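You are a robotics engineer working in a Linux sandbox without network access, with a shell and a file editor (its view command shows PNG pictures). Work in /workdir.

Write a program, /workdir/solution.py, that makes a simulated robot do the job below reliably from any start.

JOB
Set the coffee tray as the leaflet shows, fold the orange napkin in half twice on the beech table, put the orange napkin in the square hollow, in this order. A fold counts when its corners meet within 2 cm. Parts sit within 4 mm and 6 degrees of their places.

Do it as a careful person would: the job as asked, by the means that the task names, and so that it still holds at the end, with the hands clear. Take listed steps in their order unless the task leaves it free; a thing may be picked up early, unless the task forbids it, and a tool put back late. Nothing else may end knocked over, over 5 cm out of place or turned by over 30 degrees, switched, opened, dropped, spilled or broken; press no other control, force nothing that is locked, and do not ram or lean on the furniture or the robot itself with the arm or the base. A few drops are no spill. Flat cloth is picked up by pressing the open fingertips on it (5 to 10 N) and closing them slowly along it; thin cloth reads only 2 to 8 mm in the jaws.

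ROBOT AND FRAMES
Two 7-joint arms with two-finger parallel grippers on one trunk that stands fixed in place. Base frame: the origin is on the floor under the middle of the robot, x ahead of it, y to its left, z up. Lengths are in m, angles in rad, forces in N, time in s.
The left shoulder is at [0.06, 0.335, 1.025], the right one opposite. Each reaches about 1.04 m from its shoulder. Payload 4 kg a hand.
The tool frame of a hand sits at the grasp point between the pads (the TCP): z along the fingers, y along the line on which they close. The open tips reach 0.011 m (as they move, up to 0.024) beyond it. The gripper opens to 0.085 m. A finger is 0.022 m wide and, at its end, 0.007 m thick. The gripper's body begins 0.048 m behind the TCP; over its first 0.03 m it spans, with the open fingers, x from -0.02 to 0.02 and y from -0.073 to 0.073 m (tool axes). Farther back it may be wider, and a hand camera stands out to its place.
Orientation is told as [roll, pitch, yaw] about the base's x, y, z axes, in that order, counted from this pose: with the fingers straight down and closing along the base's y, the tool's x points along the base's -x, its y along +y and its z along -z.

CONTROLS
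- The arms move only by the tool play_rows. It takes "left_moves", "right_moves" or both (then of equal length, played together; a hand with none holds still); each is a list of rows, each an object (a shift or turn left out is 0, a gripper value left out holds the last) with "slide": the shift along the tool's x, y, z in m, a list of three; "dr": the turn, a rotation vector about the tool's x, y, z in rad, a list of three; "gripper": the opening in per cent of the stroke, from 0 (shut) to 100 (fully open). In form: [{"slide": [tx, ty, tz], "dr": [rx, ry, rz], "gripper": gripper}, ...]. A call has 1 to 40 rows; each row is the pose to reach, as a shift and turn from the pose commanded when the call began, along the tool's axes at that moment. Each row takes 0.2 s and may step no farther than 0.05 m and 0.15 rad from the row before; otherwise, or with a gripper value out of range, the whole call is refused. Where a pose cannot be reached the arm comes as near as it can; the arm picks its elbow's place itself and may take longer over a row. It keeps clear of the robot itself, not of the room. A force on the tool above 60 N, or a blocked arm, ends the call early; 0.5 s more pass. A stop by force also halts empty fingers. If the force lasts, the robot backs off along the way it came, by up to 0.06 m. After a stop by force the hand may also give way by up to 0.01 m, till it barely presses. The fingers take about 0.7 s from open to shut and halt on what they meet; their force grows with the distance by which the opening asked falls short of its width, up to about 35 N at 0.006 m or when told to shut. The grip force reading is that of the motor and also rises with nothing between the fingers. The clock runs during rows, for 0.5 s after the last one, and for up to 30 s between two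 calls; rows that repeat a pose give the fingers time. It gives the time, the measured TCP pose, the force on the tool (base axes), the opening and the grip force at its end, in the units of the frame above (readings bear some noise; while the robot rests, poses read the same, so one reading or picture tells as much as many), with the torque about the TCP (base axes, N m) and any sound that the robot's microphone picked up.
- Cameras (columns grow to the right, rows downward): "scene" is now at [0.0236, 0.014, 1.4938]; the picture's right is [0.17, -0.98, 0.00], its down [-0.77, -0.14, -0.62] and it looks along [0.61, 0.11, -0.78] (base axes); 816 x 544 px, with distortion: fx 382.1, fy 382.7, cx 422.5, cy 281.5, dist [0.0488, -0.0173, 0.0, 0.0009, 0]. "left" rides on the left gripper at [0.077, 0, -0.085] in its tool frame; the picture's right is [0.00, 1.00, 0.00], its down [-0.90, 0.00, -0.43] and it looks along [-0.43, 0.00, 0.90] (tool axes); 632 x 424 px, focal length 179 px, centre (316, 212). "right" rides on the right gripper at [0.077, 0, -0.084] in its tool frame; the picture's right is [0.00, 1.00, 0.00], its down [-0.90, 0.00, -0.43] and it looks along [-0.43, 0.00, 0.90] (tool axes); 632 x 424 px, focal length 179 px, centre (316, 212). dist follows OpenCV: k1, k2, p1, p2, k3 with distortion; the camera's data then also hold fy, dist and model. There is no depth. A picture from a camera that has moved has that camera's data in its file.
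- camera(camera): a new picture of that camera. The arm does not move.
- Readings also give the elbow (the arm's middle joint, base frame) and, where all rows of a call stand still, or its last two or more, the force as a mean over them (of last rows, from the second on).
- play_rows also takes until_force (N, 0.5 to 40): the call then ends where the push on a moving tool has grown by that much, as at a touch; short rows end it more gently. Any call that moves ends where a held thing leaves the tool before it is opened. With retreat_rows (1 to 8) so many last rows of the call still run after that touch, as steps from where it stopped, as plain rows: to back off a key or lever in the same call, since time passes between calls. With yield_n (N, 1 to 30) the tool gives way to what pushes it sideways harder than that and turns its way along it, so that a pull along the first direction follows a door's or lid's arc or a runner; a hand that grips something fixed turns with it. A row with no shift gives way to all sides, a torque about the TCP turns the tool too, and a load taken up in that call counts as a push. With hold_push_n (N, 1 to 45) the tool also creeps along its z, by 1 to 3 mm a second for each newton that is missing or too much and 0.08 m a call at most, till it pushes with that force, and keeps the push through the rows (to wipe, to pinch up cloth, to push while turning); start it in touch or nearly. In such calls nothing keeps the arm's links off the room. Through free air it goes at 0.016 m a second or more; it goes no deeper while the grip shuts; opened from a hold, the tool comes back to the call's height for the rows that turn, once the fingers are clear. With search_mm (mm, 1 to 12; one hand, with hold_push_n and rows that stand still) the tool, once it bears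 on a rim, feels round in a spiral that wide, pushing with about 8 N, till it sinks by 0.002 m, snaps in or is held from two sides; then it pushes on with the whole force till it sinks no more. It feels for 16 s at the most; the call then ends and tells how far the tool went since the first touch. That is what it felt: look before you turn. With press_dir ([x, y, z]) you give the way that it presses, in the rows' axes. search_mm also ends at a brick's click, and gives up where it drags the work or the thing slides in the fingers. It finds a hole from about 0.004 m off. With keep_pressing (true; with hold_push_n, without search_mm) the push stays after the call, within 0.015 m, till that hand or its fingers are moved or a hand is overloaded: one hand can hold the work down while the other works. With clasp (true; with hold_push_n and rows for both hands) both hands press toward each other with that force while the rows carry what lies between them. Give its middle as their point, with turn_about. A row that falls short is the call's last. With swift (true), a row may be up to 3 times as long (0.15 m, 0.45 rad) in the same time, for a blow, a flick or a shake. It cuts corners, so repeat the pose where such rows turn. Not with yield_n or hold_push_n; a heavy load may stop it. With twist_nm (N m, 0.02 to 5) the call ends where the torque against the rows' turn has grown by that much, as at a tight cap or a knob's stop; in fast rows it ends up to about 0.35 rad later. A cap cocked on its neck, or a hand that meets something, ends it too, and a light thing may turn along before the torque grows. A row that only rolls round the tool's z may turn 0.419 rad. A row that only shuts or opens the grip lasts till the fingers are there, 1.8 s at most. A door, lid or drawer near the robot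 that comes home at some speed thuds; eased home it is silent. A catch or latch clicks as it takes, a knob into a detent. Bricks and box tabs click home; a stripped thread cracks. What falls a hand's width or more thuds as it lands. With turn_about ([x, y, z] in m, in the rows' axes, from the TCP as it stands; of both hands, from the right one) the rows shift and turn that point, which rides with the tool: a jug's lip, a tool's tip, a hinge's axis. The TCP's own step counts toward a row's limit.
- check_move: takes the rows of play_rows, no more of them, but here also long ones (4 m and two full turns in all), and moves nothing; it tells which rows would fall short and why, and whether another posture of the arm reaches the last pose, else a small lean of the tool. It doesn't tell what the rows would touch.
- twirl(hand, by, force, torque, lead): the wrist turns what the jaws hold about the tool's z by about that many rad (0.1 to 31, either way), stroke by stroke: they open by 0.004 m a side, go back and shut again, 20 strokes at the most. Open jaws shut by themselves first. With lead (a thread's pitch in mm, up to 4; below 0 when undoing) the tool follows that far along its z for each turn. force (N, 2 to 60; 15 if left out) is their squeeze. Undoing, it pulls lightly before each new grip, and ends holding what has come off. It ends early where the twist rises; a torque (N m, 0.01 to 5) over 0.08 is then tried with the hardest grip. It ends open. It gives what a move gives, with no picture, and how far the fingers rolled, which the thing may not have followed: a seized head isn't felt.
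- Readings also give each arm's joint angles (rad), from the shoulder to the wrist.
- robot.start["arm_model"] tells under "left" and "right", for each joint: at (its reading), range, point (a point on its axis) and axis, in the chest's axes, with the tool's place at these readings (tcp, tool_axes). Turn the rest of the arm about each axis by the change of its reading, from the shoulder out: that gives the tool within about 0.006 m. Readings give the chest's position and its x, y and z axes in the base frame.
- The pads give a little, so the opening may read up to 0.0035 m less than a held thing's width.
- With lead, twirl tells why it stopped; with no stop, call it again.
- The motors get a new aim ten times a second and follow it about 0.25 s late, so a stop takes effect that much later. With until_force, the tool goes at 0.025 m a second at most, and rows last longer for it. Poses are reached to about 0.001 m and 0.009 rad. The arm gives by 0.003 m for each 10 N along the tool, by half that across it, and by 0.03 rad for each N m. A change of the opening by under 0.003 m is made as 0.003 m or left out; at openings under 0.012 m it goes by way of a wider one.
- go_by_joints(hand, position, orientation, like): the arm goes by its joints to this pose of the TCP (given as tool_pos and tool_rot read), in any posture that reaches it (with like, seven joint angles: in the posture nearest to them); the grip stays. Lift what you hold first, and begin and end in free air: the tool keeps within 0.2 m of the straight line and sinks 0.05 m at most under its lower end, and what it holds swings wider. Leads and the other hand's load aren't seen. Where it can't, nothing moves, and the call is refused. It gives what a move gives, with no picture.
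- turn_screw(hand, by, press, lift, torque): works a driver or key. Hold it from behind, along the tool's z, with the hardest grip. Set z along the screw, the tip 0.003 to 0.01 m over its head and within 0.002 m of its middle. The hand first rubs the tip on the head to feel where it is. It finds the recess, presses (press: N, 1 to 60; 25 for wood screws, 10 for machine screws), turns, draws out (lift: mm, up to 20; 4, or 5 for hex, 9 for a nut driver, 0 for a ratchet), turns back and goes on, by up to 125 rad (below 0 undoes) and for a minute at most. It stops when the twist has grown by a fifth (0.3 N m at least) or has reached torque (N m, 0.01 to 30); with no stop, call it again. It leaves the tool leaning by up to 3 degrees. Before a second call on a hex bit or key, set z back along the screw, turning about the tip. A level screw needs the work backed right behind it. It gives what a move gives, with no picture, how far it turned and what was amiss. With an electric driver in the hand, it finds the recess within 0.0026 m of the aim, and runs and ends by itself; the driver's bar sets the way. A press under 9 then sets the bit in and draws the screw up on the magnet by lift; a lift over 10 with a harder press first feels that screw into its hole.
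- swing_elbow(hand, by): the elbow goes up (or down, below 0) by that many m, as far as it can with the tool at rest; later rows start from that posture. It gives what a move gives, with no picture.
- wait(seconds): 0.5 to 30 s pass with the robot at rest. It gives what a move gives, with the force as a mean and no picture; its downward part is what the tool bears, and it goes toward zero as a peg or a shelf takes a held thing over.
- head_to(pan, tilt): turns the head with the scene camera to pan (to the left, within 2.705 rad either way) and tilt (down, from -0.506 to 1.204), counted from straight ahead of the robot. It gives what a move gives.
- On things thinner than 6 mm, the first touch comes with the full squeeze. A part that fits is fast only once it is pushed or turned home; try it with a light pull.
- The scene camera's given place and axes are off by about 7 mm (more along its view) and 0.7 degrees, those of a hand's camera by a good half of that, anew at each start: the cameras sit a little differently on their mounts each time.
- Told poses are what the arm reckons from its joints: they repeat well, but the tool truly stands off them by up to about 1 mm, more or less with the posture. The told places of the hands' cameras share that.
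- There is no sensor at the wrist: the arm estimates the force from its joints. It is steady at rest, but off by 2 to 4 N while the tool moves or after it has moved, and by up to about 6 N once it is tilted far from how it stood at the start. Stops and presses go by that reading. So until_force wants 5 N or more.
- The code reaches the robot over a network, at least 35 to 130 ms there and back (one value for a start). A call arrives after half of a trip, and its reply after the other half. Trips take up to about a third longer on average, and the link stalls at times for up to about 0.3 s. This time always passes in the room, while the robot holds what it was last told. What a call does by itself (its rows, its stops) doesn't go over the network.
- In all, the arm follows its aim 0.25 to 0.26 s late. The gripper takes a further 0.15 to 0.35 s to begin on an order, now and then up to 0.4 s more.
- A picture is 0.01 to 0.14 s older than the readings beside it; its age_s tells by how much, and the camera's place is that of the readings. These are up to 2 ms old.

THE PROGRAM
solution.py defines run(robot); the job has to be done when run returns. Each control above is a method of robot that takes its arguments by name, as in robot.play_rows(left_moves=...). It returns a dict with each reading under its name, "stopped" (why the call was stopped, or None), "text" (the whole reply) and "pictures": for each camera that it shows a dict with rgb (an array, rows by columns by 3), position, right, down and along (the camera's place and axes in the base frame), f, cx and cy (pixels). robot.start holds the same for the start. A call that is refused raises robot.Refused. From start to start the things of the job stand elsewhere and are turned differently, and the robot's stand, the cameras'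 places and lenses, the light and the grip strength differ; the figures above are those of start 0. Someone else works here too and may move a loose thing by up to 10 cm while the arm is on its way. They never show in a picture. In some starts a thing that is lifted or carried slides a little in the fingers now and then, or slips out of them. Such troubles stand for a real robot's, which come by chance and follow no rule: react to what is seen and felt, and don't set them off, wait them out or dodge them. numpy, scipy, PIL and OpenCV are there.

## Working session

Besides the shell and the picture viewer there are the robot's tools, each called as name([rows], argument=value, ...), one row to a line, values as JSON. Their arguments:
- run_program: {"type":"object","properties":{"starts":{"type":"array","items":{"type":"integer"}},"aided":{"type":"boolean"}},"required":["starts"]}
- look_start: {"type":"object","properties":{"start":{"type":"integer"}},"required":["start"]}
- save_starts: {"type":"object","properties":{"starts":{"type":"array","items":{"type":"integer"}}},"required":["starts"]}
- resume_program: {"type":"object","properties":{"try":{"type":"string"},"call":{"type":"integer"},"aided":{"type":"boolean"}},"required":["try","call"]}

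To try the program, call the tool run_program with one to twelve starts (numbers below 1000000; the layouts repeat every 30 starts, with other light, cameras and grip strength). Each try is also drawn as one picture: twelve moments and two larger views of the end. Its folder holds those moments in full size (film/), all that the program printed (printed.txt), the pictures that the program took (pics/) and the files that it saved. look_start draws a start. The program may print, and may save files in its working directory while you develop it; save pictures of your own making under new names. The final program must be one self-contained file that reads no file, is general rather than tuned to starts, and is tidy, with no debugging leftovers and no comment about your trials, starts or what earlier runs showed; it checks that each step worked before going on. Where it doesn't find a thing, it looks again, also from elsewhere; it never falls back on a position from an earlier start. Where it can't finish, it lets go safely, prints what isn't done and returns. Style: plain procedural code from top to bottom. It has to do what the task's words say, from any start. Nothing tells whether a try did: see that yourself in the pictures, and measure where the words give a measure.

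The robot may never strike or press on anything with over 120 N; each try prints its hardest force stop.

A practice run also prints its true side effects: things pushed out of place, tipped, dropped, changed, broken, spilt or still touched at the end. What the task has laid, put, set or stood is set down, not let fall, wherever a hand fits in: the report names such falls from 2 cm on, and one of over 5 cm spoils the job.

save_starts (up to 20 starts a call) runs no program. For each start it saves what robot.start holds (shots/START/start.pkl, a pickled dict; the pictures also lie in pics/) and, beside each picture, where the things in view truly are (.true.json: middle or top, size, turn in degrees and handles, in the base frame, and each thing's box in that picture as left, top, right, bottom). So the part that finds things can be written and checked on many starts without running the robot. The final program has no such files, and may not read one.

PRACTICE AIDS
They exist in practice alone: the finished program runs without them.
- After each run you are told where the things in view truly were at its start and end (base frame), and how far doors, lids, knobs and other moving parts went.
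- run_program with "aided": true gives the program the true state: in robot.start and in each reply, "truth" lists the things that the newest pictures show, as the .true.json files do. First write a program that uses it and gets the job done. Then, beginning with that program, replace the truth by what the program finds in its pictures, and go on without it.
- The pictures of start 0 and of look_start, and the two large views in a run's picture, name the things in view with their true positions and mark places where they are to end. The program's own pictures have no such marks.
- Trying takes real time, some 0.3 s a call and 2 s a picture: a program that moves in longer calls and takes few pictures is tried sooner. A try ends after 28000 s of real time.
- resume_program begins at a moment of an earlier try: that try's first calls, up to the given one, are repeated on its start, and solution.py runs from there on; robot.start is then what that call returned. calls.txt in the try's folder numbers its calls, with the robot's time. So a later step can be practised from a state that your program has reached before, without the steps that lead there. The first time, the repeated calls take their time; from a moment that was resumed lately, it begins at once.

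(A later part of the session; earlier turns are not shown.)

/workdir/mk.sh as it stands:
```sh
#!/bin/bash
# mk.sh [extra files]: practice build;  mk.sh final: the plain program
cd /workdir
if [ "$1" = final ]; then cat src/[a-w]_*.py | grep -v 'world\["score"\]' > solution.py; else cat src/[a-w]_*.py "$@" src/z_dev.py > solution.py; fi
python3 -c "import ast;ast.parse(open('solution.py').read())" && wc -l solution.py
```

```bash
cd /workdir; cat src/c_parts.py
```

```text
# ---------------------------------------------------------------- getting about

TRAVEL_HEIGHT = 0.145
# The hands keep to the front half of the table, clear of the leaflet.
WORK_DEPTH = 0.38
REST_JOINTS = [-0.35, 0.3, 0.0, 1.7, 0.0, 1.0, 0.4]


def rest_pose(hand):
    return at_height(shoulder(hand) + 0.46 * direction(0.35 * SIDE[hand]), 0.26), tool_axes(0.0, 0.2)


def route(hand, position, axes):
    """The way to a pose over all that stands on the table."""
    here, turned = pose(hand)
    return [(at_height(here, max(here[2], TRAVEL_HEIGHT)), turned),
            (at_height(position, max(position[2], TRAVEL_HEIGHT)), axes), (position, axes)]


def make_room(hand, point):
    """Send the other hand to its rest if it is near where this one is to work."""
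    other = OTHER[hand]
    here = pose(other)[0]
    if (here[1] - point[1]) * SIDE[other] < 0.36 and np.linalg.norm(here - rest_pose(other)[0]) > 0.02:
        move({other: route(other, *rest_pose(other))})


def take_posture(hand, position, axes, joints):
    """Go to a pose by the joints, in the posture nearest to the given one, if the arm can."""
    angles = Rotation.from_matrix(world["axes"] @ axes @ np.diag([-1.0, 1.0, -1.0])).as_euler("xyz")
    with contextlib.suppress(world["robot"].Refused):
        world["now"] = world["robot"].go_by_joints(
            hand=hand, position=(world["origin"] + world["axes"] @ position).tolist(),
            orientation=angles.tolist(), like=joints)


def rest_both():
    """Bring both hands to their rest, and unwind an arm that gets there in a twisted posture."""
    move({hand: route(hand, *rest_pose(hand)) for hand in HANDS}, opening=STROKE)
    for hand in HANDS:
        if np.abs(np.subtract(world["now"][hand + "_joint angles"], REST_JOINTS)).max() > 1.2:
            take_posture(hand, *rest_pose(hand), REST_JOINTS)


def travel(hand, position, axes):
    make_room(hand, position)
    if np.linalg.norm(pose(hand)[0] - position) > 0.002 or np.abs(pose(hand)[1] - axes).max() > 0.02:
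        rise, *rest = route(hand, position, axes)
        if rise[0][2] > pose(hand)[0][2] + 0.01:
            move({hand: [rise]})
        move({hand: rest}, opening=STROKE)


def nearer_hand(point):
    return min(HANDS, key=lambda hand: np.linalg.norm(point - shoulder(hand)))


def look_at(point, distance=0.3, hand=None):
    hand = hand or nearer_hand(point)
    travel(hand, *view_pose(hand, point, distance))
    return look(hand)


def survey():
    """Find the table, learn how the hand cameras sit, and find the trays, the napkin and the parts."""
    robot = world["robot"]
    pan, tilt = robot.start["head pan, tilt"]
    for offset in (0.0, 0.6, -0.6, 1.2, -1.2):
        world["now"] = robot.head_to(pan=pan + offset, tilt=tilt)
        if find_table(prepared(snapshot("scene"))):
            break
    else:
        return False
    shots = {hand: [] for hand in HANDS}
    targets = {hand: np.array([0.18, 0.26 * SIDE[hand], 0.0]) for hand in HANDS}
    sense = {hand: np.sign(winding(hand)) for hand in HANDS}
    for distance in (0.3, 0.35):
        for heading, tilt in ((2.7, 0.1), (1.9, 0.45), (1.1, 0.0), (0.2, 0.2), (-0.6, 0.45)):
            move({hand: [view_pose(hand, target, distance, bearing(hand, target) + sense[hand] * heading, tilt)]
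                  for hand, target in targets.items()}, opening=STROKE)
            for hand in HANDS:
                shots[hand].append(snapshot(hand))
        mounts = {hand: find_mount(shots[hand]) for hand in HANDS}
        if all(sure for _, sure in mounts.values()):
            break
    world["mount"] = {hand: mounts[hand][0] for hand in HANDS}
    views = {hand: [prepared(remounted(shot, world["mount"][hand])) for shot in shots[hand][-4:]] for hand in HANDS}
    world["table tint"] = {hand: table_tint(views[hand]) for hand in HANDS}
    settle_table(views["left"] + views["right"])
    return take_stock(views["left"][1:] + views["right"][1:])


def take_stock(views):
    """Find the trays, the napkin and the loose parts; look again, also from elsewhere, for what is missing."""
    for x, y in ((0.2, 0.25), (0.12, 0.2), (0.3, 0.36), (None, None)):
        if views and find_tray(views, "tray") and find_tray(views, "blue tray"):
            find_heap(views)
            for name in [name for name in SECTIONS if name not in world["set"]]:
                place, score = find_part(views, name)
                if score > 0.33:
                    world[name] = place
            return True
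        if x is not None:
            views = [look_at(np.array([x, y * SIDE[hand], 0.0])) for hand in HANDS]
    return False


def peek_position(target, axes, height):
    """Where the TCP is at this height when its camera sees the target past what the fingers hold."""
    start = target - 0.066 * axes[:, 0]
    return start + (height - start[2]) / axes[2, 2] * axes[:, 2]


def two_looks(hand, target, axes):
    """Two close views of a place, from side by side."""
    views = []
    for side in (-0.045, 0.045):
        position = peek_position(target, axes, TRAVEL_HEIGHT) + side * axes[:, 1]
        travel(hand, position, within_reach(hand, position, axes))
        views.append(look(hand))
    return views


def search_for(name, near):
    """Look for a part near a place, then all over the table, and see from close by how it lies."""
    world.pop(name, None)
    places = grid([0.12, 0.33], [-0.4, -0.15, 0.1, 0.35], [0.0]).reshape(-1, 3)
    for point in [at_height(near, 0.0)] + sorted(places, key=lambda place: np.linalg.norm(place - near)):
        views = [look_at(point, 0.27)]
        place, score = find_fallen(views, name, [seat(name), *likely_spots(views, name, 3)])
        if score > 0.3:
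            middle = placed(place, part_middle(name))
            hand = nearer_hand(middle)
            views = two_looks(hand, middle, view_pose(hand, middle, 0.22)[1])
            place, score = find_fallen(views, name, [seat(name), at_height(middle, ground_height(middle))])
            if score > 0.33:
                world[name] = place
                return True
    return False


# ---------------------------------------------------------------- setting the tray

# Where an upright part is held: height on its axis, how far the fingertips go past that, and its width there.
HOLDS = {"holder": (0.029, 0.013, 0.057), "cup": (0.038, 0.007, 0.047), "dome": (0.032, 0.006, 0.014),
         "tumbler": (0.062, 0.018, 0.05), "dish": (0.026, 0.011, 0.059), "sweet": (0.014, 0.005, 0.038),
         "lid": (0.027, 0.008, 0.016)}
JAW_ROOM = 0.015


def hold_of(name):
    if world[name][1][2, 2] > 0.8:
        return HOLDS[name]
    return 1.2 * part_middle(name)[2], 0.006, 2 * SECTIONS[name][:, 0].max()


def obstacles(*but):
    """Points on the tops of the table, the trays, the heaped napkin and the parts."""
    ground = table_grid(0.008, 0.0).reshape(-1, 3)
    ground[:, 2] = ground_height(ground)
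    rim = placed(world["blue tray"], rectangle(BLUE_TRAY_SIZE - 0.004)[0] + 0.014 * UP)
    parts = [placed(world[name], SURFACES[name]) for name in SECTIONS if name in world and name not in but]
    return np.vstack([ground, rim, world["heap"], *parts])


def around(point, cloud):
    return cloud[np.linalg.norm(cloud - point, axis=1) < 0.25]


def clearance(position, axes, opening, cloud, enough=0.01):
    """The least gap between the gripper and the points, up to what is enough."""
    local = (cloud - position) @ axes
    boxes = gripper_boxes(opening)
    local = local[((local > boxes.min((0, 1)) - enough) & (local < boxes.max((0, 1)) + enough)).all(1), None]
    return np.maximum(boxes[:, 0] - local, local - boxes[:, 1]).max(-1).min(initial=enough)


def merit_of(hand, position, axes, opening, cloud):
    """How good a pose is to work in: in reach, clear of things, little twisted and leaning away from the shoulder."""
    ahead = direction(bearing(hand, position))
    twist = pose_numbers(hand, position, axes)[6] - bearing(hand, position)
    if abs(twist) > 2.7 or not all(reaches(hand, at_height(position, z), axes) for z in (position[2], TRAVEL_HEIGHT)):
        return -np.inf
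    gap, lean = clearance(position, axes, opening, cloud), at_height(axes[:, 2], 0.0)
    awry = np.linalg.norm(lean) * (np.linalg.norm(lean) - lean @ ahead)
    return 400 * min(gap, 0.004) + 100 * gap - 0.1 * twist ** 2 - 3 * awry


def grasp(name, place, axes):
    """The TCP's position for holding the part at this place, and the part's place in the tool frame."""
    height, depth, span = hold_of(name)
    position = placed(place, height * UP) - (tip_length(span) - depth) * axes[:, 2]
    return position, ((place[0] - position) @ axes, axes.T @ place[1])


def put_position(name, held, spot, axes):
    """The TCP's position at which the held part touches down on the spot."""
    return resting(name, spot, axes @ held[1])[0] - axes @ held[0]


def plan_carry(hand, name, goal):
    """How the hand best takes a level part to the goal: (hand, goal, axes to pick, axes to put), and its merit."""
    cloud = obstacles(name, SEATS[name][0])
    spots = world[name][0], goal + 0.016 * UP * (name == "sweet")
    clouds, plans = [around(spot, cloud) for spot in spots], []
    for tilt in np.arange(0.0, 0.75, 0.07):
        ends = []
        for spot, near in zip(spots, clouds):
            choices = [tool_axes(bearing(hand, spot) + twist, tilt) for twist in np.arange(-1.6, 2.1, 0.1)]
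            ends.append(best_of((axes, merit_of(hand, grasp(name, (spot, LEVEL), axes)[0], axes,
                                                HOLDS[name][2] + JAW_ROOM, near)) for axes in choices))
        plans.append(((hand, goal, ends[0][0], ends[1][0]), ends[0][1] + ends[1][1] - 0.5 * tilt - 4 * tilt ** 2))
    return best_of(plans)


def plan_righting(hand, name, goal):
    """Like plan_carry, for a tilted or fallen part that is to be set down as nearly upright as can be."""
    cloud, opening, axis = obstacles(name), hold_of(name)[2] + JAW_ROOM, world[name][1][:, 2]
    near, picks = around(world[name][0], cloud) - 0.002 * UP, []
    for offset, tilt, side in itertools.product(np.arange(-0.8, 0.9, 0.4), np.arange(0.05, 1.1, 0.125), (-1, 1)):
        along = tool_axes(bearing(hand, world[name][0]) + offset, tilt)[:, 2]
        across = side * unit(np.cross(along, axis))
        axes = np.column_stack([np.cross(across, along), across, along])
        merit = merit_of(hand, grasp(name, world[name], axes)[0], axes, opening, near)
        picks.append((axes, merit - 2 * np.arccos(-along @ axis) - tilt ** 2 + 0.3 * side))
    pick_axes, pick_merit = best_of(picks)
    held = grasp(name, world[name], pick_axes)[1]
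    needed = np.arctan2(held[1][0, 2], -held[1][2, 2])
    near, puts = around(goal, cloud) - 0.004 * UP, []
    for most, heading in itertools.product((0.65, 0.8, 0.95, 1.1), np.arange(0, 2 * np.pi, 0.2)):
        axes = tool_axes(heading, np.clip(needed, -most, most))
        merit = merit_of(hand, put_position(name, held, goal, axes), axes, opening, near)
        puts.append((axes, merit - 3 * max(abs(needed) - most, 0.0)))
    put_axes, put_merit = best_of(puts)
    return (hand, goal, pick_axes, put_axes), pick_merit + put_merit


def relay_spot(name):
    """A free and flat place, off the table's edge, that both hands reach well."""
    spots = grid(np.arange(0.1, 0.3, 0.015), np.arange(-0.4, 0.4, 0.015), [0.0]).reshape(-1, 3)
    spots[:, 2] = ground_height(spots)
    cloud, merits = obstacles(name), []
    for spot in spots:
        gaps = np.linalg.norm((cloud - spot)[:, :2], axis=1) - np.clip(cloud[:, 2], 0.01, 0.03)
        room = gaps[np.abs(cloud[:, 2] - spot[2]) > 0.002].min()
        strain = np.clip([np.linalg.norm(spot - shoulder(hand)) for hand in HANDS], 0.76, 0.9).sum()
        merits.append(10 * min(room, 0.04) - strain - 0.2 * np.linalg.norm(spot - [0.2, -0.1, 0.0]))
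    return spots[np.argmax(merits)]


def holds(hand):
    return abs(width(hand) - world["grip view"]["opening"]) < 0.004


def has_slid(name, view):
    """Whether the held part's edges have left the places that they had in the picture when it was gripped."""
    before = world["grip view"]
    place = placed(before["tool"], world["held"][0]), before["tool"][1] @ world["held"][1]
    points, tangents = part_outline(name, (before["position"] - place[0]) @ place[1])
    outline = placed(place, points), tangents @ place[1].T
    edges, normals, clear = nearest_edges(before, *outline, 3)
    now, _, found = nearest_edges({**view, "position": before["position"], "axes": before["axes"]}, *outline, 3)
    clear &= edge_strength(before, edges, normals) > 0.03
    world["score"] = (clear & found & (np.linalg.norm(now - edges, axis=1) < 1.1)).sum() / clear.sum()
    return (clear & found & (np.linalg.norm(now - edges, axis=1) < 1.1)).sum() < 0.5 * clear.sum()


def pick(hand, name, axes):
    """Look at the part from close by and grip it, unless it has been moved. Tells whether it is held."""
    top = at_height(placed(world[name], part_middle(name)), placed(world[name], SURFACES[name])[:, 2].max())
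    upright = axes if axes[2, 2] < -0.85 else tool_axes(pose_numbers(hand, top, axes)[6], 0.5, bearing(hand, top))
    position = peek_position(top, upright, max(top[2] + 0.06, 0.115))
    travel(hand, position, within_reach(hand, position, upright))
    place, score = find_part([look(hand)], name)
    if score < 0.3 or np.linalg.norm(place[0] - world[name][0]) > 0.008:
        return False
    world[name] = place
    span = hold_of(name)[2]
    position = grasp(name, place, axes)[0]
    move({hand: [(at_height(position, pose(hand)[0][2]), axes), (at_height(position, top[2] + 0.035), axes)]},
         opening=span + JAW_ROOM)
    move({hand: [(position, axes)]}, speed=0.05, until_force=10)
    if np.linalg.norm(pose(hand)[0] - position) < 0.007:
        grip([hand], np.linspace(span + JAW_ROOM, span - 0.01, 4))
    if abs(width(hand) - span + 0.001) > 0.005:
        let_go(hand, span + JAW_ROOM)
        return False
    world["grip view"] = look(hand)
    position, axes = pose(hand)
    world["held"] = (place[0] - position) @ axes * [1, 0, 1], axes.T @ place[1]
    return True


def let_go(hand, opening):
    grip([hand], np.linspace(width(hand), opening, 4)[1:])
    shift([hand], max(TRAVEL_HEIGHT - pose(hand)[0][2], 0.04) * UP, speed=0.12)


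def low_way(hand, start, goal, cloud, room):
    """The shares and places of a short way that goes round what is tall and keeps off the table's edge."""
    shares = np.linspace(0, 1, int(np.linalg.norm(goal - start) / 0.02) + 3)[:, None]
    bulge = np.sqrt(shares * (1 - shares)) * np.cross(UP, goal - start)
    tall = cKDTree(np.vstack([cloud[cloud[:, 2] > 0.02], shoulder(hand)])[:, :2])
    ways = []
    for first, last in itertools.product(np.arange(-8, 9) / 4, repeat=2):
        way = start + shares * (goal - start) + (first + shares * (last - first)) * bulge
        toll = 1 + 12 * (tall.query(way[:, :2])[0] < room) + 30 * ((way[:, 0] < 0.075) | (way[:, 0] > WORK_DEPTH))
        toll += 15 * (np.linalg.norm(way - shoulder(hand), axis=1) > 0.86)
        ways.append((way, -np.linalg.norm(np.diff(way, axis=0), axis=1) @ (toll[1:] + toll[:-1])))
    return zip(shares, best_of(ways)[0])


def carry(hand, name, goal, axes):
    """Bring the TCP over the goal, with the held part no higher than need be. Tells whether it is still held."""
    height, depth, span = HOLDS[name]
    margin = SECTIONS[name][:, 1].max() - height + depth
    cloud, radius = obstacles(name), SECTIONS[name][:, 0].max()
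    first, last = pose_numbers(hand, *pose(hand), winding(hand)), pose_numbers(hand, goal, axes)
    way = []
    for share, position in low_way(hand, first[:3], goal, cloud, radius + 0.02):
        turned = within_reach(hand, position, numbers_pose(first + share * (last - first))[1])
        body = position + placed(world["held"], SURFACES[name]) @ turned.T
        near = around(position, cloud)
        ground = near[cKDTree(body[:, :2]).query(near[:, :2])[0] < 0.007, 2].max(initial=0.0)
        position[2] += ground + np.clip(margin, 0.012, 0.023) - body[:, 2].min()
        while clearance(position, turned, span, near) < 0.006:
            position[2] += 0.004
        way.append((position, turned))
    heights = maximum_filter([position[2] for position, _ in way], 3)
    heights[[0, -1]] = np.maximum(heights[[0, -1]], [first[2], goal[2]])
    way = [(at_height(position, z), turned) for (position, turned), z in zip(way, heights)]
    return not move({hand: way[:1] + way}, speed=0.2) and holds(hand)


def see_tray(views):
    """Measure the coffee tray anew; what has been set on it goes along."""
    place, share = fit_outline(views, tray_outline, world["tray"], SLIDE_AND_SPIN, (5, 3, 2, 1.5))
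    if share < 0.4:
        turned = [(world["tray"][0], turn(angle * UP) @ world["tray"][1]) for angle in np.arange(-0.15, 0.16, 0.03)]
        place, _ = best_of(best_shift(views[0], lambda eye: [column[::4] for column in tray_outline(eye)],
                                      place, 0.1, 0.0025) for place in turned)
        place, share = fit_outline(views, tray_outline, place, SLIDE_AND_SPIN, (5, 3, 2, 1.5))
    world["score"] = share
    if share > 0.35:
        world["tray"] = place
        for name, foot in world["set"].items():
            world[name] = placed(place, foot), LEVEL
    return share > 0.35


def see_seat(view, name):
    base = SEATS[name][0]
    if not see_tray([view]):
        return False
    if base != "tray":
        rim = SECTIONS[base][:, 1].max() - 0.012
        world[base], _ = fit_outline([view], lambda eye: part_outline(base, eye, rim), world[base], SLIDE, (2, 1.5))
    return True


def lower(hand, position, axes, sink):
    """Lower the hand to a position, slowly over the last stretch. Tells how far short of it something stopped it."""
    over = at_height(position, pose(hand)[0][2]), axes
    move({hand: [over, over]}, speed=0.1)
    if over[0][2] < position[2] + sink + 0.008 or not move({hand: [(position + (sink + 0.005) * UP, axes)]},
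                                                           speed=0.05, until_force=8):
        move({hand: [(position, axes)]}, speed=0.01, until_force=7)
    return pose(hand)[0][2] - position[2]


def put_in_seat(hand, name, axes):
    """Look at the seat past the held part and lower the part into it, trying beside it if it meets a rim."""
    sink = SEATS[name][2]
    height = put_position(name, world["held"], seat(name), axes)[2] + sink + 0.015
    if not carry(hand, name, peek_position(seat(name) + sink * UP, axes, height), axes):
        return False
    view = look(hand)
    if not see_seat(view, name) or has_slid(name, view):
        return False
    # The fingers don't fit into the dish, so the sweet is let go when they are just over its rim.
    fingertips = HOLDS[name][0] - HOLDS[name][1] - 0.01 * abs(axes[2, 0])
    spare = max(sink - fingertips, 0.0) * (name == "sweet")
    position = put_position(name, world["held"], seat(name) + spare * UP, axes)
    if carry(hand, name, position, axes):
        for offset in np.vstack([np.zeros(3), 0.0022 * ring(6)[[0, 3, 1, 4, 2, 5]]]):
            if lower(hand, position + offset, axes, sink - spare) < 0.0035:
                return holds(hand)
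            shift([hand], 0.006 * UP)
            if not holds(hand) or has_slid(name, look(hand)):
                break
    return False


def see_seated(hand, name, axes):
    """See from two sides how the part has come to sit."""
    views = two_looks(hand, seat(name) + 0.03 * UP, axes)
    see_tray(views)
    freedom, hidden = (SLIDE, -1.0) if name == "sweet" else (ANY_WAY, SEATS[name][2])
    world[name], score = settle_part(views, name, (seat(name), LEVEL), freedom, hidden)
    world["score"] = world[name][0] - seat(name), world[name][1][:2, 2], score
    if score < 0.25:
        del world[name]


def is_home(name):
    """Whether the part was last seen level in its seat; from then on it is known by its place on the tray."""
    offset = placed(world[name], 2 * part_middle(name)) - 2 * part_middle(name) - seat(name)
    if np.hypot(*offset[:2]) < 0.005 and abs(offset[2]) < 0.0045 and world[name][1][2, 2] > np.cos(0.1):
        world[name] = seat(name) + at_height(offset, 0.0) / 2, LEVEL
        world["set"][name] = (world[name][0] - world["tray"][0]) @ world["tray"][1]
    return name in world["set"]


def plan_move(name):
    """Straight to the seat if one hand can do that, else to a free spot between the hands."""
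    foot, axes = world[name]
    if axes[2, 2] < 0.997:
        spot = relay_spot(name)
        return best_of(plan_righting(hand, name, spot) for hand in HANDS)
    plan, merit = plan_carry(nearer_hand(seat(name)), name, seat(name))
    if merit > 3.5 or np.linalg.norm(foot - shoulder(plan[0])) < 0.8:
        if np.ptp(ground_height(foot + SECTIONS[name][1, 0] * ring(16))) == 0:
            return plan, merit
    return plan_carry(nearer_hand(foot), name, relay_spot(name))


def set_part(name):
    """Bring a part to its seat; find it again and stand it up if it gets away. Tells whether it sits there."""
    near = world["blue tray"][0]
    for _ in range(14):
        if name not in world and not search_for(name, near):
            return False
        if is_home(name):
            return True
        (hand, goal, pick_axes, put_axes), merit = plan_move(name)
        if merit == -np.inf:
            return False
        make_room(hand, goal)
        (near, lay), opening = world[name], hold_of(name)[2] + JAW_ROOM
        if not pick(hand, name, pick_axes):
            del world[name]
            continue
        if np.array_equal(goal, seat(name)):
            if put_in_seat(hand, name, put_axes):
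                let_go(hand, opening)
                see_seated(hand, name, put_axes)
                near = seat(name)
                continue
            goal = relay_spot(name)
        position = put_position(name, world["held"], goal - 0.001 * UP, put_axes)
        if holds(hand) and carry(hand, name, position, put_axes):
            lower(hand, position, put_axes, 0.002)
        world[name], near = (goal, LEVEL), pose(hand)[0]
        if not holds(hand) or lay[2, 2] < 0.9:
            del world[name]
        let_go(hand, opening)
    return False
```

```bash
cd /workdir; cat src/x7.py; echo ------; cat src/x10.py; echo ------; cat src/x9.py; echo -----; cat src/z_dev.py; echo ----; cat tmp/joblib.py; echo ----; cat tmp/kin.sh tmp/res.sh tmp/lg.sh; cat tmp/fake.py
```

```text
TRACE = 'lift_by_tip lift_by_edge pinch stretch draw_out lies_open reach_under clamp slide_napkin take_side fold_in_half put_napkin rest_both'.split()
V = {}
def true_corners(): return np.array([to_frame(c) for c in TRUTH['orange napkin']['own_corners']]) * 1000
def set_order():
    c = true_corners(); near = np.argsort(c[:, 0]); tr, tl = sorted(near[:2], key=lambda i: c[i, 1]); br, bl = sorted(near[2:], key=lambda i: c[i, 1])
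    world['order'] = [bl, tl, tr, br]; log('RESULT spread', c[world['order']].round().astype(int).tolist())
def result(tag, *extra):
    c = true_corners()[world.get('order', [0, 1, 2, 3])]
    log('RESULT', tag, c[0].round().astype(int).tolist(), *[(a - b).round().astype(int).tolist() for a, b in ((c[1], c[0]), (c[2], c[3]), (c[3], c[0]))], 'max %d' % max(np.linalg.norm(a - b) for a in c for b in c), 'top %d' % (1000 * TRUTH['orange napkin']['top_z'] - 740), *[(1000 * e).round().astype(int).tolist() for e in extra])
def late(): return time.time() - T0 > 2200
def cycle(outline):
    set_order()
    if not fold_in_half(outline, 0, 0.009): return log('RESULT failed 1')
    outline = see_napkin(); result('fold1', sides_of(outline))
    if not fold_in_half(outline, 1, 0.012): return log('RESULT failed 2')
    outline = see_napkin(); result('fold2', sides_of(outline))
    if not put_napkin(outline): return log('RESULT failed 3')
    outline = see_hollow(); result('put', sides_of(outline)); return outline
def run(robot):
    world.clear()
    world.update(robot=robot, now=robot.start, axes=LEVEL, origin=TABLE_HEIGHT * UP, set={}, heap=np.zeros((0, 3)))
    survey(); k = int(os.getcwd().split('start')[-1]) if 'start' in os.getcwd() else layout(robot)
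    k = STARTS.index(k) if k in STARTS else k
    keep = {n: world[n] for n in SECTIONS if n in world}; pts = []
    for n in SECTIONS: world[n] = seat(n), LEVEL; pts.append(placed(world[n], SURFACES[n]))
    world.update(keep); world['heap'] = np.vstack(pts)
    V.update(variant(k)); log('RESULT', V)
    for rep in range(6):
        rest_both(); world.pop('order', None)
        outline = spread_napkin()
        if outline is None: return
        outline = cycle(outline)
        if outline is None: continue
        if time.time() - T0 > 1700: return
        c = corners_of(outline)[0]
        if not pinch(plan_pinch({'right': c[0] * 0.8 + c[2] * 0.2}, {'right': 0.8}), (0.025, 0.03)): return
        draw_out()
STARTS = [0, 1, 5, 6, 8, 10, 11, 13, 14, 19, 22, 26]
def variant(k): return {'narrow': 0.265, 'press': 5, 'left inset': 0.022, 'apex': 0.12, 'low': 0.03}
------


TRACE = 'fold_in_half put_napkin reach_under clamp let_slide slide_napkin'.split()
V = {'narrow': 0.265, 'press': 5, 'left inset': 0.022, 'apex': 0.12, 'low': 0.03}
def result(*a): pass
def late(): return False
def run(robot):
    world.clear()
    world.update(robot=robot, now=robot.start, axes=LEVEL, origin=np.array([0.478, {0: 0.13, 10: 0.23, 19: 0.08, 11: 0.18}[layout(robot)], 0.74]), set={}, heap=np.zeros((0, 3)))
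    world['tray'] = np.array([0.202, -0.3, 0.0]), LEVEL; world['blue tray'] = np.array([0.2, 0.33, 0.0]), LEVEL; pts = []
    for n in SECTIONS: world[n] = seat(n), LEVEL
    G = globals(); _play = play
    def p(*a, **k):
        r = _play(*a, **k); log('      J', *[np.round(world['now'][h + '_joint angles'], 1).tolist() for h in a[0]]); return r
    G['play'] = p; G['look'] = lambda h: None; G['holding'] = lambda: list(HANDS); G['width'] = lambda h: 0.002
    def box(x0, x1, y0, y1): G['napkin_outline'] = lambda *a: rectangle(np.array([x1 - x0, y1 - y0]), 0.0015)[0] + [(x0 + x1) / 2, (y0 + y1) / 2, 0]
    box(0.02, 0.31, -0.145, 0.145); rest_both(); fold_in_half(see_napkin(), 0, 0.009)
    box(0.02, 0.17, -0.145, 0.145); o = see_napkin(); box(0.02, 0.31, -0.074, 0.074); fold_in_half(o, 1, 0.012)
    box(0.02, 0.17, -0.074, 0.074); put_napkin(see_napkin()); see_hollow()
------


TRACE = 'lift_by_tip lift_by_edge pinch stretch draw_out near_corners turn_over fold_once fold_again put_napkin'.split()
V = {}
def true_corners(): return np.array([to_frame(c) for c in TRUTH['orange napkin']['own_corners']]) * 1000
def result(tag, *extra):
    c = true_corners()[world.get('order', [0, 1, 2, 3])]
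    t = ' '.join(map(str, ('RESULT', tag, c[0].round().astype(int).tolist(), *[(a - b).round().astype(int).tolist() for a, b in ((c[1], c[0]), (c[2], c[3]), (c[3], c[0]))], 'max %d' % max(np.linalg.norm(a - b) for a in c for b in c), 'top %d' % (1000 * TRUTH['orange napkin']['top_z'] - 740), 'w%.1f/%.1f' % (1000 * width('left'), 1000 * width('right')), *extra)))
    log(t); print(t, file=open('/workdir/tmp/jobs.out', 'a'))
def run(robot):
    jobs = open('/workdir/tmp/jobs.txt').read().strip().split('\n')
    open('/workdir/tmp/jobs.txt', 'w').write('\n'.join(jobs[1:]))
    name, call, code = jobs[0].split(' ', 2)
    print('==', os.getcwd()[14:], jobs[0], file=open('/workdir/tmp/jobs.out', 'a'))
    ws = []
    with open(f'/workdir/runs/{name}/worlds.pkl', 'rb') as fh:
        while True:
            try: ws.append(pickle.load(fh))
            except EOFError: break
    world.clear(); world.update(([w for w in ws if w[0] <= int(call) + 1] or ws[:1])[-1][2]); world.update(robot=robot, now=robot.start)
    exec(open('/workdir/tmp/joblib.py').read(), globals())
    exec(code, globals())
-----


# ---- practice only
import pickle, time, functools, traceback
np.set_printoptions(suppress=True, linewidth=250, precision=4)
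REC = []; TRUTH = {}; DEPTH = [0]; T0 = time.time(); NPIC = [0]
NAMES={'holder':'copper cup holder','cup':'porcelain cup','dome':'copper dome','tumbler':'teal tumbler','dish':'brass sweet dish','sweet':'pink sweet','lid':'brass dish lid','tray':'walnut coffee tray','blue tray':'blue cup tray'}
def log(*a):
    with open('log.txt', 'a') as f: print(' ' * DEPTH[0], *a, file=f)
def brief(x):
    if isinstance(x, np.ndarray):
        if x.shape == (3, 3): return 'R(h%.2f t%.2f)' % (np.arctan2(x[1, 0], x[0, 0]), np.arccos(min(1, abs(x[2, 2]))))
        return str(x.round(4).tolist()) if x.size <= 12 else f'<{x.shape}>'
    if isinstance(x, dict): return '<view>' if 'rgb' in x else '{' + ', '.join(f'{k}:{brief(v)}' for k, v in x.items()) + '}'
    if isinstance(x, (list, tuple)): return '(' + ', '.join(brief(v) for v in x[:8]) + ')'
    if isinstance(x, (float, np.floating)): return '%.4f' % x
    return str(x)
class Spy:
    def __init__(s, r): s.r = r; s.start = r.start; s.Refused = r.Refused; s.keep('start', {}, r.start)
    def keep(s, n, kw, out):
        o = dict(out); o['pictures'] = {c: {**p, 'rgb': cv2.imencode('.png', p['rgb'])[1]} for c, p in (out.get('pictures') or {}).items()}
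        REC.append(1)
        with open('rec.pkl', 'ab') as f: pickle.dump((n, kw, o), f)
        for t in out.get('truth') or []:
            old = TRUTH.get(t['name']); TRUTH[t['name']] = t
            if t['name'] in NAMES.values() and 'origin' in world and (old is None or np.abs(np.subtract(old['centre'], t['centre'])).max() > 0.0005 or old['tilt'] != t['tilt']):
                log('   TRUE', t['name'], to_frame(t['centre'])[:2], 'foot %.3f' % (t['foot_top_z'][0] - 0.74), 'tilt', t['tilt'], 'yaw', t['yaw'])
            if 'napkin' in t['name'] and 'origin' in world and (old is None or np.abs(np.subtract(old['own_corners'], t['own_corners'])).max() > 0.002):
                log('   TRUE napkin', [(to_frame(c) * 1000).round().astype(int).tolist() for c in t['own_corners']], t.get('lies_open'), 'top %.3f' % (t['top_z'] - 0.74), {k: v for k, v in t.items() if k not in ('name','centre','corners','top_z','own_corners','lies_open','box')})
    def __getattr__(s, n):
        def call(**kw):
            out = getattr(s.r, n)(**kw)
            if n == 'camera': log(f'#{len(REC)} cam', kw['camera'])
            elif n != 'wait' and 'clock' in out:
                hs = [h for h in HANDS if h + '_moves' in kw]; old = world['now']; world['now'] = out; txt = []
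                for h in hs:
                    p, A = pose(h); world['now'] = old; p0, A0 = pose(h); world['now'] = out
                    miss = np.linalg.norm(p0 + A0 @ kw[h + '_moves'][-1].get('slide', [0, 0, 0]) - p)
                    txt.append(f"{h[0].upper()}{len(kw[h + '_moves'])} {(p * 1000).round(1).tolist()} {brief(A)} F{np.round(out[h + '_ft_force']).astype(int).tolist()} w{out[h + '_width'] * 1000:.1f}" + (f' MISS{miss * 1000:.0f}' if miss > 0.004 else ''))
                world['now'] = old
                extra = [l for l in out['text'].split('\n') if not l.startswith(('left_', 'right_', 'chest', 'head', 'clock')) and l.strip() and 'joints allow' not in l]
                log(f"#{len(REC)} t{out['clock']:.0f}/{time.time() - T0:.0f}", n if n != 'play_rows' else '', *txt, ' '.join(extra)[:260])
            s.keep(n, kw, out)
            return out
        return call
def traced(f):
    @functools.wraps(f)
    def g(*a, **k):
        quiet = f.__name__.startswith(('find_', 'see_', 'plan_', 'relay', 'has_'))
        if not quiet: log('>', f.__name__, brief(a), brief(k) if k else '')
        world.pop('score', None); DEPTH[0] += 1
        if not quiet:
            with open('worlds.pkl', 'ab') as fh: pickle.dump((len(REC), f.__name__, {k: v for k, v in world.items() if k not in ('robot', 'now')}), fh)
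        out = f(*a, **k); DEPTH[0] -= 1
        name = next((x for x in a if isinstance(x, str) and x in NAMES), None)
        log('<', f.__name__, name or '', brief(out), brief(world.pop('score', '')), brief(world[name]) if name in world and quiet else '')
        return out
    return g
for _n in 'find_table find_mount take_stock find_tray find_part set_part plan_carry relay_spot pick put_in_seat see_tray see_seat lower see_seated find_fallen search_for plan_righting has_slid'.split() + globals().get('TRACE', []):
    if _n in globals(): globals()[_n] = traced(globals()[_n])
import os
SIG = {(0.5321, 0.5318, 0.4581, -0.0395): 0, (0.4877, 0.4111, 0.3763, -0.0158): 1, (0.557, 0.4305, 0.4473, -0.1064): 2, (0.454, -0.07, 0.4972, -0.5646): 3, (0.4483, 0.4238, 0.5316, -0.1119): 4, (0.3026, 0.7392, 0.4592, -0.0259): 5, (0.5453, 0.4393, 0.536, -0.0886): 6, (0.4837, 0.3988, 0.3735, -0.0432): 7, (0.4726, 0.3909, 0.4577, -0.0445): 8, (0.4383, 0.4483, 0.5377, -0.0792): 9, (0.4758, 0.5836, 0.3759, -0.0078): 10, (0.436, 0.5259, 0.3764, 0.0143): 11, (0.4613, 0.4244, 0.376, 0.0011): 12, (0.4925, 0.3036, 0.5251, -0.1391): 13, (0.4586, 0.4407, 0.4561, -0.0567): 14, (0.4638, 0.4221, 0.376, -0.0069): 15, (0.4807, 0.533, 0.4547, -0.0653): 16, (0.4822, 0.4008, 0.3738, -0.0413): 17, (0.5636, 0.4211, 0.4557, -0.0604): 18, (0.541, 0.4205, 0.445, -0.1151): 19, (0.316, 0.7266, 0.4545, -0.0708): 20, (0.5723, 0.4314, 0.3749, -0.0295): 21, (0.456, 0.2956, 0.4529, -0.0807): 22, (0.4974, 0.4645, 0.4567, -0.0538): 23, (0.4939, 0.4715, 0.4508, -0.0891): 24, (0.3042, 0.7347, 0.4524, -0.0825): 25, (0.4972, 0.5655, 0.3755, 0.0183): 26, (0.5086, 0.3667, 0.3749, -0.0309): 27, (0.5183, 0.4683, 0.3761, -0.0107): 28, (0.4942, 0.4519, 0.3751, -0.0297): 29}
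def layout(robot): return SIG[min(SIG, key=lambda k: np.abs(np.subtract(k, list(robot.start['left_tool_pos'][:2]) + list(robot.start['right_tool_pos'][:2]))).sum())]
_run = run
def run(robot):
    log(os.getcwd(), layout(robot))
    try: _run(Spy(robot))
    except Exception: log(traceback.format_exc()); print(traceback.format_exc()[-600:])
    print('real', round(time.time() - T0), 'clock', world['now']['clock'])
----
def say(*a): print(*a, file=open('/workdir/tmp/jobs.out', 'a'))
def corners_now(tag):
    c = true_corners()
    say(tag.ljust(8), '#%d' % len(REC), c[world['order']].round().astype(int).tolist(), 'max %d' % max(np.linalg.norm(a - b) for a in c for b in c), 'w%.1f/%.1f' % (1000 * width('left'), 1000 * width('right')), 'top %d' % (1000 * TRUTH['orange napkin']['top_z'] - 740))
V.update(gap=0.02, sweep=0.055, skew=1, over=0.02, pitch=0.6, push=5)
def both(): return napkin_outline([look(h) for h in HANDS])
def in_hollow(): return napkin_outline([look_at(placed(world['tray'], SQUARE_MIDDLE), 0.25)], 0.013)
def rest():
    abreast(*stance(), (0.17, 0.18), (-0.06, 0.18), (-0.06, 0.05), (0.12, 0.04), (0.16, 0.008)); corners_now('laid')
    lay_over_edge(both()); corners_now('edge')
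    ok = fold_again(both()); outline = see_folded(); corners_now('fold2')
    if ok: after(outline)
def after(outline):
    slide_folded(outline, 0.045); outline = see_folded(); corners_now('slid')
    stroke_corners(outline, 0.0); outline = see_folded(); corners_now('stroked')
    slide_folded(outline, -corners_of(outline)[0][[0, 3], 0].mean() - 0.024); outline = see_folded(); corners_now('back')
    ok = put_napkin(outline); outline = in_hollow(); corners_now('put')
    stroke_corners(outline, HOLLOW_FLOOR); in_hollow(); corners_now('end')
----
for d in runs/$1_start*; do echo == $d; grep -v TRUE $d/log.txt | sed -n '/> fold_in_half/,$p' | sed -e ':a;N;$!ba;s/\n  *J / J/g' | sed 's/ F\[[^]]*\]//g;s/ t[0-9]*\/[0-9]* //;s/hand out of reach, approached as far as the arm can//;s/ (1 is at the shoulder)//g' | grep "${2:-.}" | cut -c1-300; done
for d in $(ls -d runs/$1_start* | sort -V); do echo "== ${d#runs/}"; awk '/^ *#[0-9]+/{match($0,/#[0-9]+/); k=substr($0,RSTART,RLENGTH)} /> lift_by_tip/{m=m "1"} /> lift_by_edge/{m=m "2"} /> turn_over/{m=m "T"} /RESULT|Error/{print k, m, $0; m=""}' $d/log.txt | sed 's/  *RESULT//; s/, /,/g; s/: division by zero//' | cut -c1-150; done
awk -v a=$3 -v b=$4 '/^ *#[0-9]+/{match($0,/#[0-9]+/); k=substr($0,RSTART+1,RLENGTH-1)+0} k>=a&&k<=b' runs/$1_start$2/log.txt | grep -v " cam " | cut -c1-${5:-200}
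# dry run of the cloth code on a stand-in robot that replays pictures of an earlier try
exec(open('/workdir/tmp/strip.py').read().split("if __name__")[0])
run=load_run(sys.argv[1]); G=groups(run)
V=dict(gap=0.02, sweep=0.055, skew=1, over=0.02, pitch=0.6, push=5)
def log(*a): print(*a)
class Fake:
    def play_rows(s,**kw):
        now=dict(world['now'])
        for h in HANDS:
            if h+'_moves' not in kw: continue
            rows=kw[h+'_moves']; assert 1<=len(rows)<=40; last=(np.zeros(3),np.eye(3))
            for r in rows:
                cur=np.array(r.get('slide',[0,0,0.])),turn(r.get('dr',[0,0,0.])); assert np.linalg.norm(cur[0]-last[0])<=0.05 and Rotation.from_matrix(last[1].T@cur[1]).magnitude()<=0.15; last=cur
                if 'gripper' in r: assert 0<=r['gripper']<=100; now[h+'_width']=max(0.0025,r['gripper']*STROKE/100)
            A=Rotation.from_euler('xyz',now[h+'_tool_rot']).as_matrix()@np.diag([-1.,1,-1])
            now[h+'_tool_pos']=np.array(now[h+'_tool_pos'])+A@last[0]; now[h+'_tool_rot']=Rotation.from_matrix(A@last[1]@np.diag([-1.,1,-1])).as_euler('xyz')
        now['stopped']=None; world['now']=now
        if VERB: print('   ',*[f"{h[0]} {(fingertips(h)*1e3).round().astype(int)} h{heading_of(pose(h)[1][:,0]):.1f} z{pose(h)[1][:2,2].round(2)} {'' if reaches(h,*pose(h)) else 'FAR'}" for h in HANDS if h+'_moves' in kw])
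        return now
def at(k):
    g=min(G,key=lambda g:abs(g[0]-k)); restore(run,max(g[-1],40)); W=[view_at(run,j) for j in g]; world['now']=run[0][g[-1]-1][2]; world['robot']=Fake(); world['heap']=np.zeros((0,3))
    globals()['look']=lambda h:W[0]
    return napkin_outline(W)
VERB=0
exec(sys.argv[2])
```

```bash
cd /workdir; ./mk.sh src/x10.py
```

```text
1728 solution.py
```

run_program(starts=[0,10,19], aided=true)

```text
start 0: the program ran to its end; ended at 184 s after 62 calls; force stops 0; side effects: none; picture: runs/035_start0/film.png
truly, at the start (base frame, m): copper cup holder middle [0.625, 0.381, 0.763], turned -91.0 degrees; porcelain cup middle [0.626, 0.466, 0.765], turned -91.0 degrees; copper dome middle [0.735, 0.38, 0.763], turned -91.0 degrees; teal tumbler middle [0.746, 0.463, 0.781], turned -91.0 degrees; brass sweet dish middle [0.762, 0.544, 0.761], turned -91.0 degrees; pink sweet middle [0.612, 0.547, 0.752], turned -91.0 degrees; brass dish lid middle [0.687, 0.545, 0.76], turned -91.0 degrees; orange napkin middle [0.672, 0.165, 0.762], its own corners [[0.668, 0.162, 0.74], [0.771, 0.199, 0.741], [0.711, 0.127, 0.783], [0.548, 0.16, 0.741]], 22% lying open; beech table top [0.88, 0.13, 0.74], turned -90.0 degrees; square hollow top [0.632, -0.17, 0.748], turned -90.0 degrees; blue cup tray middle [0.686, 0.46, 0.747], turned -91.0 degrees; walnut coffee tray middle [0.68, -0.17, 0.748], turned -90.0 degrees
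truly, at the end (base frame, m): copper cup holder middle [0.625, 0.381, 0.763], turned -91.0 degrees; porcelain cup middle [0.626, 0.466, 0.765], turned -91.0 degrees; copper dome middle [0.735, 0.38, 0.763], turned -91.0 degrees; teal tumbler middle [0.746, 0.463, 0.781], turned -91.0 degrees; brass sweet dish middle [0.762, 0.544, 0.761], turned -91.0 degrees; pink sweet middle [0.612, 0.547, 0.752], turned -91.0 degrees; brass dish lid middle [0.687, 0.545, 0.76], turned -91.0 degrees; orange napkin middle [0.56, 0.167, 0.751], its own corners [[0.602, 0.198, 0.741], [0.645, 0.281, 0.741], [0.577, 0.145, 0.75], [0.472, 0.079, 0.744]], 32% lying open; beech table top [0.88, 0.13, 0.74], turned -90.0 degrees; square hollow top [0.632, -0.17, 0.748], turned -90.0 degrees; walnut coffee tray middle [0.68, -0.17, 0.748], turned -90.0 degrees; blue cup tray middle [0.686, 0.46, 0.747], turned -91.0 degrees
real 366 clock 184.1

start 10: the program ran to its end; ended at 190 s after 62 calls; force stops 0; side effects: none; picture: runs/035_start10/film.png
truly, at the start (base frame, m): copper cup holder middle [0.615, 0.469, 0.763], turned -152.0 degrees; porcelain cup middle [0.631, 0.56, 0.765], turned -89.0 degrees; copper dome middle [0.743, 0.478, 0.763], turned -89.0 degrees; teal tumbler middle [0.751, 0.561, 0.781], turned -89.0 degrees; brass sweet dish middle [0.764, 0.644, 0.761], turned -89.0 degrees; pink sweet middle [0.614, 0.64, 0.752], turned -89.0 degrees; brass dish lid middle [0.689, 0.642, 0.76], turned -89.0 degrees; orange napkin middle [0.628, 0.19, 0.758], its own corners [[0.615, 0.189, 0.741], [0.704, 0.242, 0.741], [0.628, 0.129, 0.76], [0.492, 0.183, 0.741]], 21% lying open; beech table top [0.88, 0.23, 0.74], turned -90.0 degrees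; square hollow top [0.632, -0.07, 0.748], turned -90.0 degrees; blue cup tray middle [0.691, 0.557, 0.747], turned -89.0 degrees
truly, at the end (base frame, m): copper cup holder middle [0.615, 0.469, 0.763], turned -152.0 degrees; porcelain cup middle [0.631, 0.56, 0.765], turned -89.0 degrees; copper dome middle [0.743, 0.478, 0.763], turned -89.0 degrees; teal tumbler middle [0.751, 0.561, 0.781], turned -89.0 degrees; brass sweet dish middle [0.764, 0.644, 0.761], turned -89.0 degrees; pink sweet middle [0.614, 0.64, 0.752], turned -89.0 degrees; brass dish lid middle [0.689, 0.642, 0.76], turned -89.0 degrees; orange napkin middle [0.695, 0.233, 0.752], its own corners [[0.685, 0.232, 0.741], [0.69, 0.328, 0.741], [0.755, 0.201, 0.756], [0.665, 0.098, 0.741]], 24% lying open; beech table top [0.88, 0.23, 0.74], turned -90.0 degrees; square hollow top [0.632, -0.07, 0.748], turned -90.0 degrees; walnut coffee tray middle [0.68, -0.07, 0.748], turned -90.0 degrees; blue cup tray middle [0.691, 0.557, 0.747], turned -89.0 degrees
real 300 clock 189.9

start 19: the program ran to its end; ended at 187 s after 62 calls; force stops 0; side effects: none; picture: runs/035_start19/film.png
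truly, at the start (base frame, m): copper cup holder middle [0.604, 0.343, 0.763], turned -95.0 degrees; porcelain cup middle [0.632, 0.421, 0.765], turned -157.0 degrees; copper dome middle [0.713, 0.333, 0.763], turned -95.0 degrees; teal tumbler middle [0.731, 0.415, 0.781], turned -95.0 degrees; brass sweet dish middle [0.753, 0.495, 0.761], turned -95.0 degrees; pink sweet middle [0.604, 0.508, 0.752], turned -95.0 degrees; brass dish lid middle [0.678, 0.502, 0.76], turned -95.0 degrees; orange napkin middle [0.684, 0.075, 0.766], its own corners [[0.687, 0.065, 0.744], [0.787, 0.084, 0.742], [0.694, 0.035, 0.785], [0.566, 0.087, 0.741]], 20% lying open; beech table top [0.88, 0.08, 0.74], turned -90.0 degrees; square hollow top [0.632, -0.22, 0.748], turned -90.0 degrees; blue cup tray middle [0.671, 0.417, 0.747], turned -95.0 degrees; walnut coffee tray middle [0.68, -0.22, 0.748], turned -90.0 degrees
truly, at the end (base frame, m): copper cup holder middle [0.604, 0.343, 0.763], turned -95.0 degrees; porcelain cup middle [0.632, 0.421, 0.765], turned -157.0 degrees; copper dome middle [0.713, 0.333, 0.763], turned -95.0 degrees; teal tumbler middle [0.731, 0.415, 0.781], turned -95.0 degrees; brass sweet dish middle [0.753, 0.495, 0.761], turned -95.0 degrees; pink sweet middle [0.604, 0.508, 0.752], turned -95.0 degrees; brass dish lid middle [0.678, 0.502, 0.76], turned -95.0 degrees; orange napkin middle [0.687, 0.101, 0.759], its own corners [[0.692, 0.071, 0.741], [0.793, 0.084, 0.742], [0.664, 0.065, 0.762], [0.604, 0.064, 0.741]], 22% lying open; beech table top [0.88, 0.08, 0.74], turned -90.0 degrees; square hollow top [0.632, -0.22, 0.748], turned -90.0 degrees; walnut coffee tray middle [0.68, -0.22, 0.748], turned -90.0 degrees; blue cup tray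 middle [0.671, 0.417, 0.747], turned -95.0 degrees
real 293 clock 187.0
```

```bash
cd /workdir; sh tmp/kin.sh 035 'limit\|block\|short\|range\|MISS\|Error\|Trace'
```

```text
== runs/035_start0
   #8 L11 [45.7, -0.9, 12.0] R(h-0.00 t0.01) w86.1 MISS7  J[0.5, 0.8, 0.2, 1.6, -0.2, 0.7, -0.3]
   #23 L39 [164.0, 2.0, 11.0] R(h0.78 t0.00) w86.4 MISS8  J[0.4, 1.0, 0.2, 1.2, -0.2, 1.0, -1.0]
   #31 L11 [46.1, -0.4, 11.7] R(h0.00 t0.01) w85.1 MISS8  J[0.5, 0.8, 0.1, 1.7, -0.1, 0.7, -0.3]
   #49 L11 [44.8, -0.1, 12.8] R(h-0.01 t0.00) w86.1 MISS7  J[0.4, 0.8, -0.1, 1.6, 0.1, 0.7, -0.5]
== runs/035_start10
   #8 L11 [44.7, -1.1, 12.5] R(h-0.00 t0.01) w85.7 MISS7  J[0.3, 0.8, 0.1, 1.8, -0.2, 0.6, -0.1]
   #19 L7 [36.3, 232.5, 189.9] R(h1.49 t0.42) w13.9 R7 [27.0, -201.3, 173.2] R(h1.58 t0.29) w13.9 MISS21 right : row 7 (row 7: joint 7 at its end; short by 0.022 m and 0.087 rad) J[-0.5, 0.5, 0.1, 1.7, -0.5, 1.1, -0.7] [0.1, 1.3, -1.7, 1.5, -1.6, -1.7, 3.1]
 #20 L26 [42.0, 231.5, 190.5] R(h1.36 t0.42) w39.9 MISS113 R26 [26.7, -201.0, 173.1] R(h1.58 t0.29) w39.9 MISS131 right : row 2 (row 2: joint 7 at its end; short by 0.005 m and 0.017 rad) J[-0.5, 0.5, 0.1, 1.6, -0.5, 1.1, -0.6] [0.1, 1.3, -1.8, 1.5, -1.5, -1.8, 3.1]
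   #23 L39 [163.5, 0.1, 12.5] R(h0.78 t0.01) w85.7 MISS7  J[0.3, 1.0, 0.2, 1.3, -0.2, 0.9, -0.8]
  #25 L23 [162.4, 11.6, 148.6] R(h0.67 t0.02) w40.5 MISS209 R23 [28.1, -202.1, 173.5] R(h1.58 t0.30) w39.9 MISS130 right : row 3 (row 3: joint 7 at its end; short by 0.006 m and 0.017 rad) J[0.2, 0.8, 0.2, 1.2, -0.2, 1.2, -0.7] [0.1, 1.3, -1.8, 1.5, -1.5, -1.7, 3.1]
   #31 L11 [45.2, -0.2, 11.0] R(h-0.00 t0.01) w85.7 MISS8  J[0.2, 0.8, 0.0, 1.8, -0.0, 0.6, -0.2]
   #49 L11 [44.6, -0.6, 11.1] R(h-0.01 t0.00) w85.2 MISS9  J[0.2, 0.8, -0.0, 1.8, 0.0, 0.6, -0.2]
== runs/035_start19
   #8 L11 [45.7, -0.2, 10.7] R(h0.00 t0.00) w85.7 MISS8  J[0.6, 0.9, 0.1, 1.6, -0.1, 0.7, -0.4]
   #23 L39 [163.4, -0.7, 11.0] R(h0.78 t0.00) w86.1 MISS8  J[0.4, 1.1, 0.1, 1.1, -0.1, 1.0, -1.1]
   #31 L11 [45.9, -0.6, 10.4] R(h0.00 t0.01) w86.1 MISS8  J[0.5, 0.9, -0.0, 1.6, 0.0, 0.7, -0.5]
   #32 L3 [43.8, -0.3, 56.9] R(h0.00 t0.01) w85.3 MISS4  J[0.5, 0.8, -0.0, 1.6, 0.0, 0.8, -0.5]
   #49 L11 [44.8, 0.2, 10.7] R(h-0.01 t0.00) w85.3 MISS8  J[0.4, 0.9, -0.2, 1.6, 0.2, 0.7, -0.6]
```

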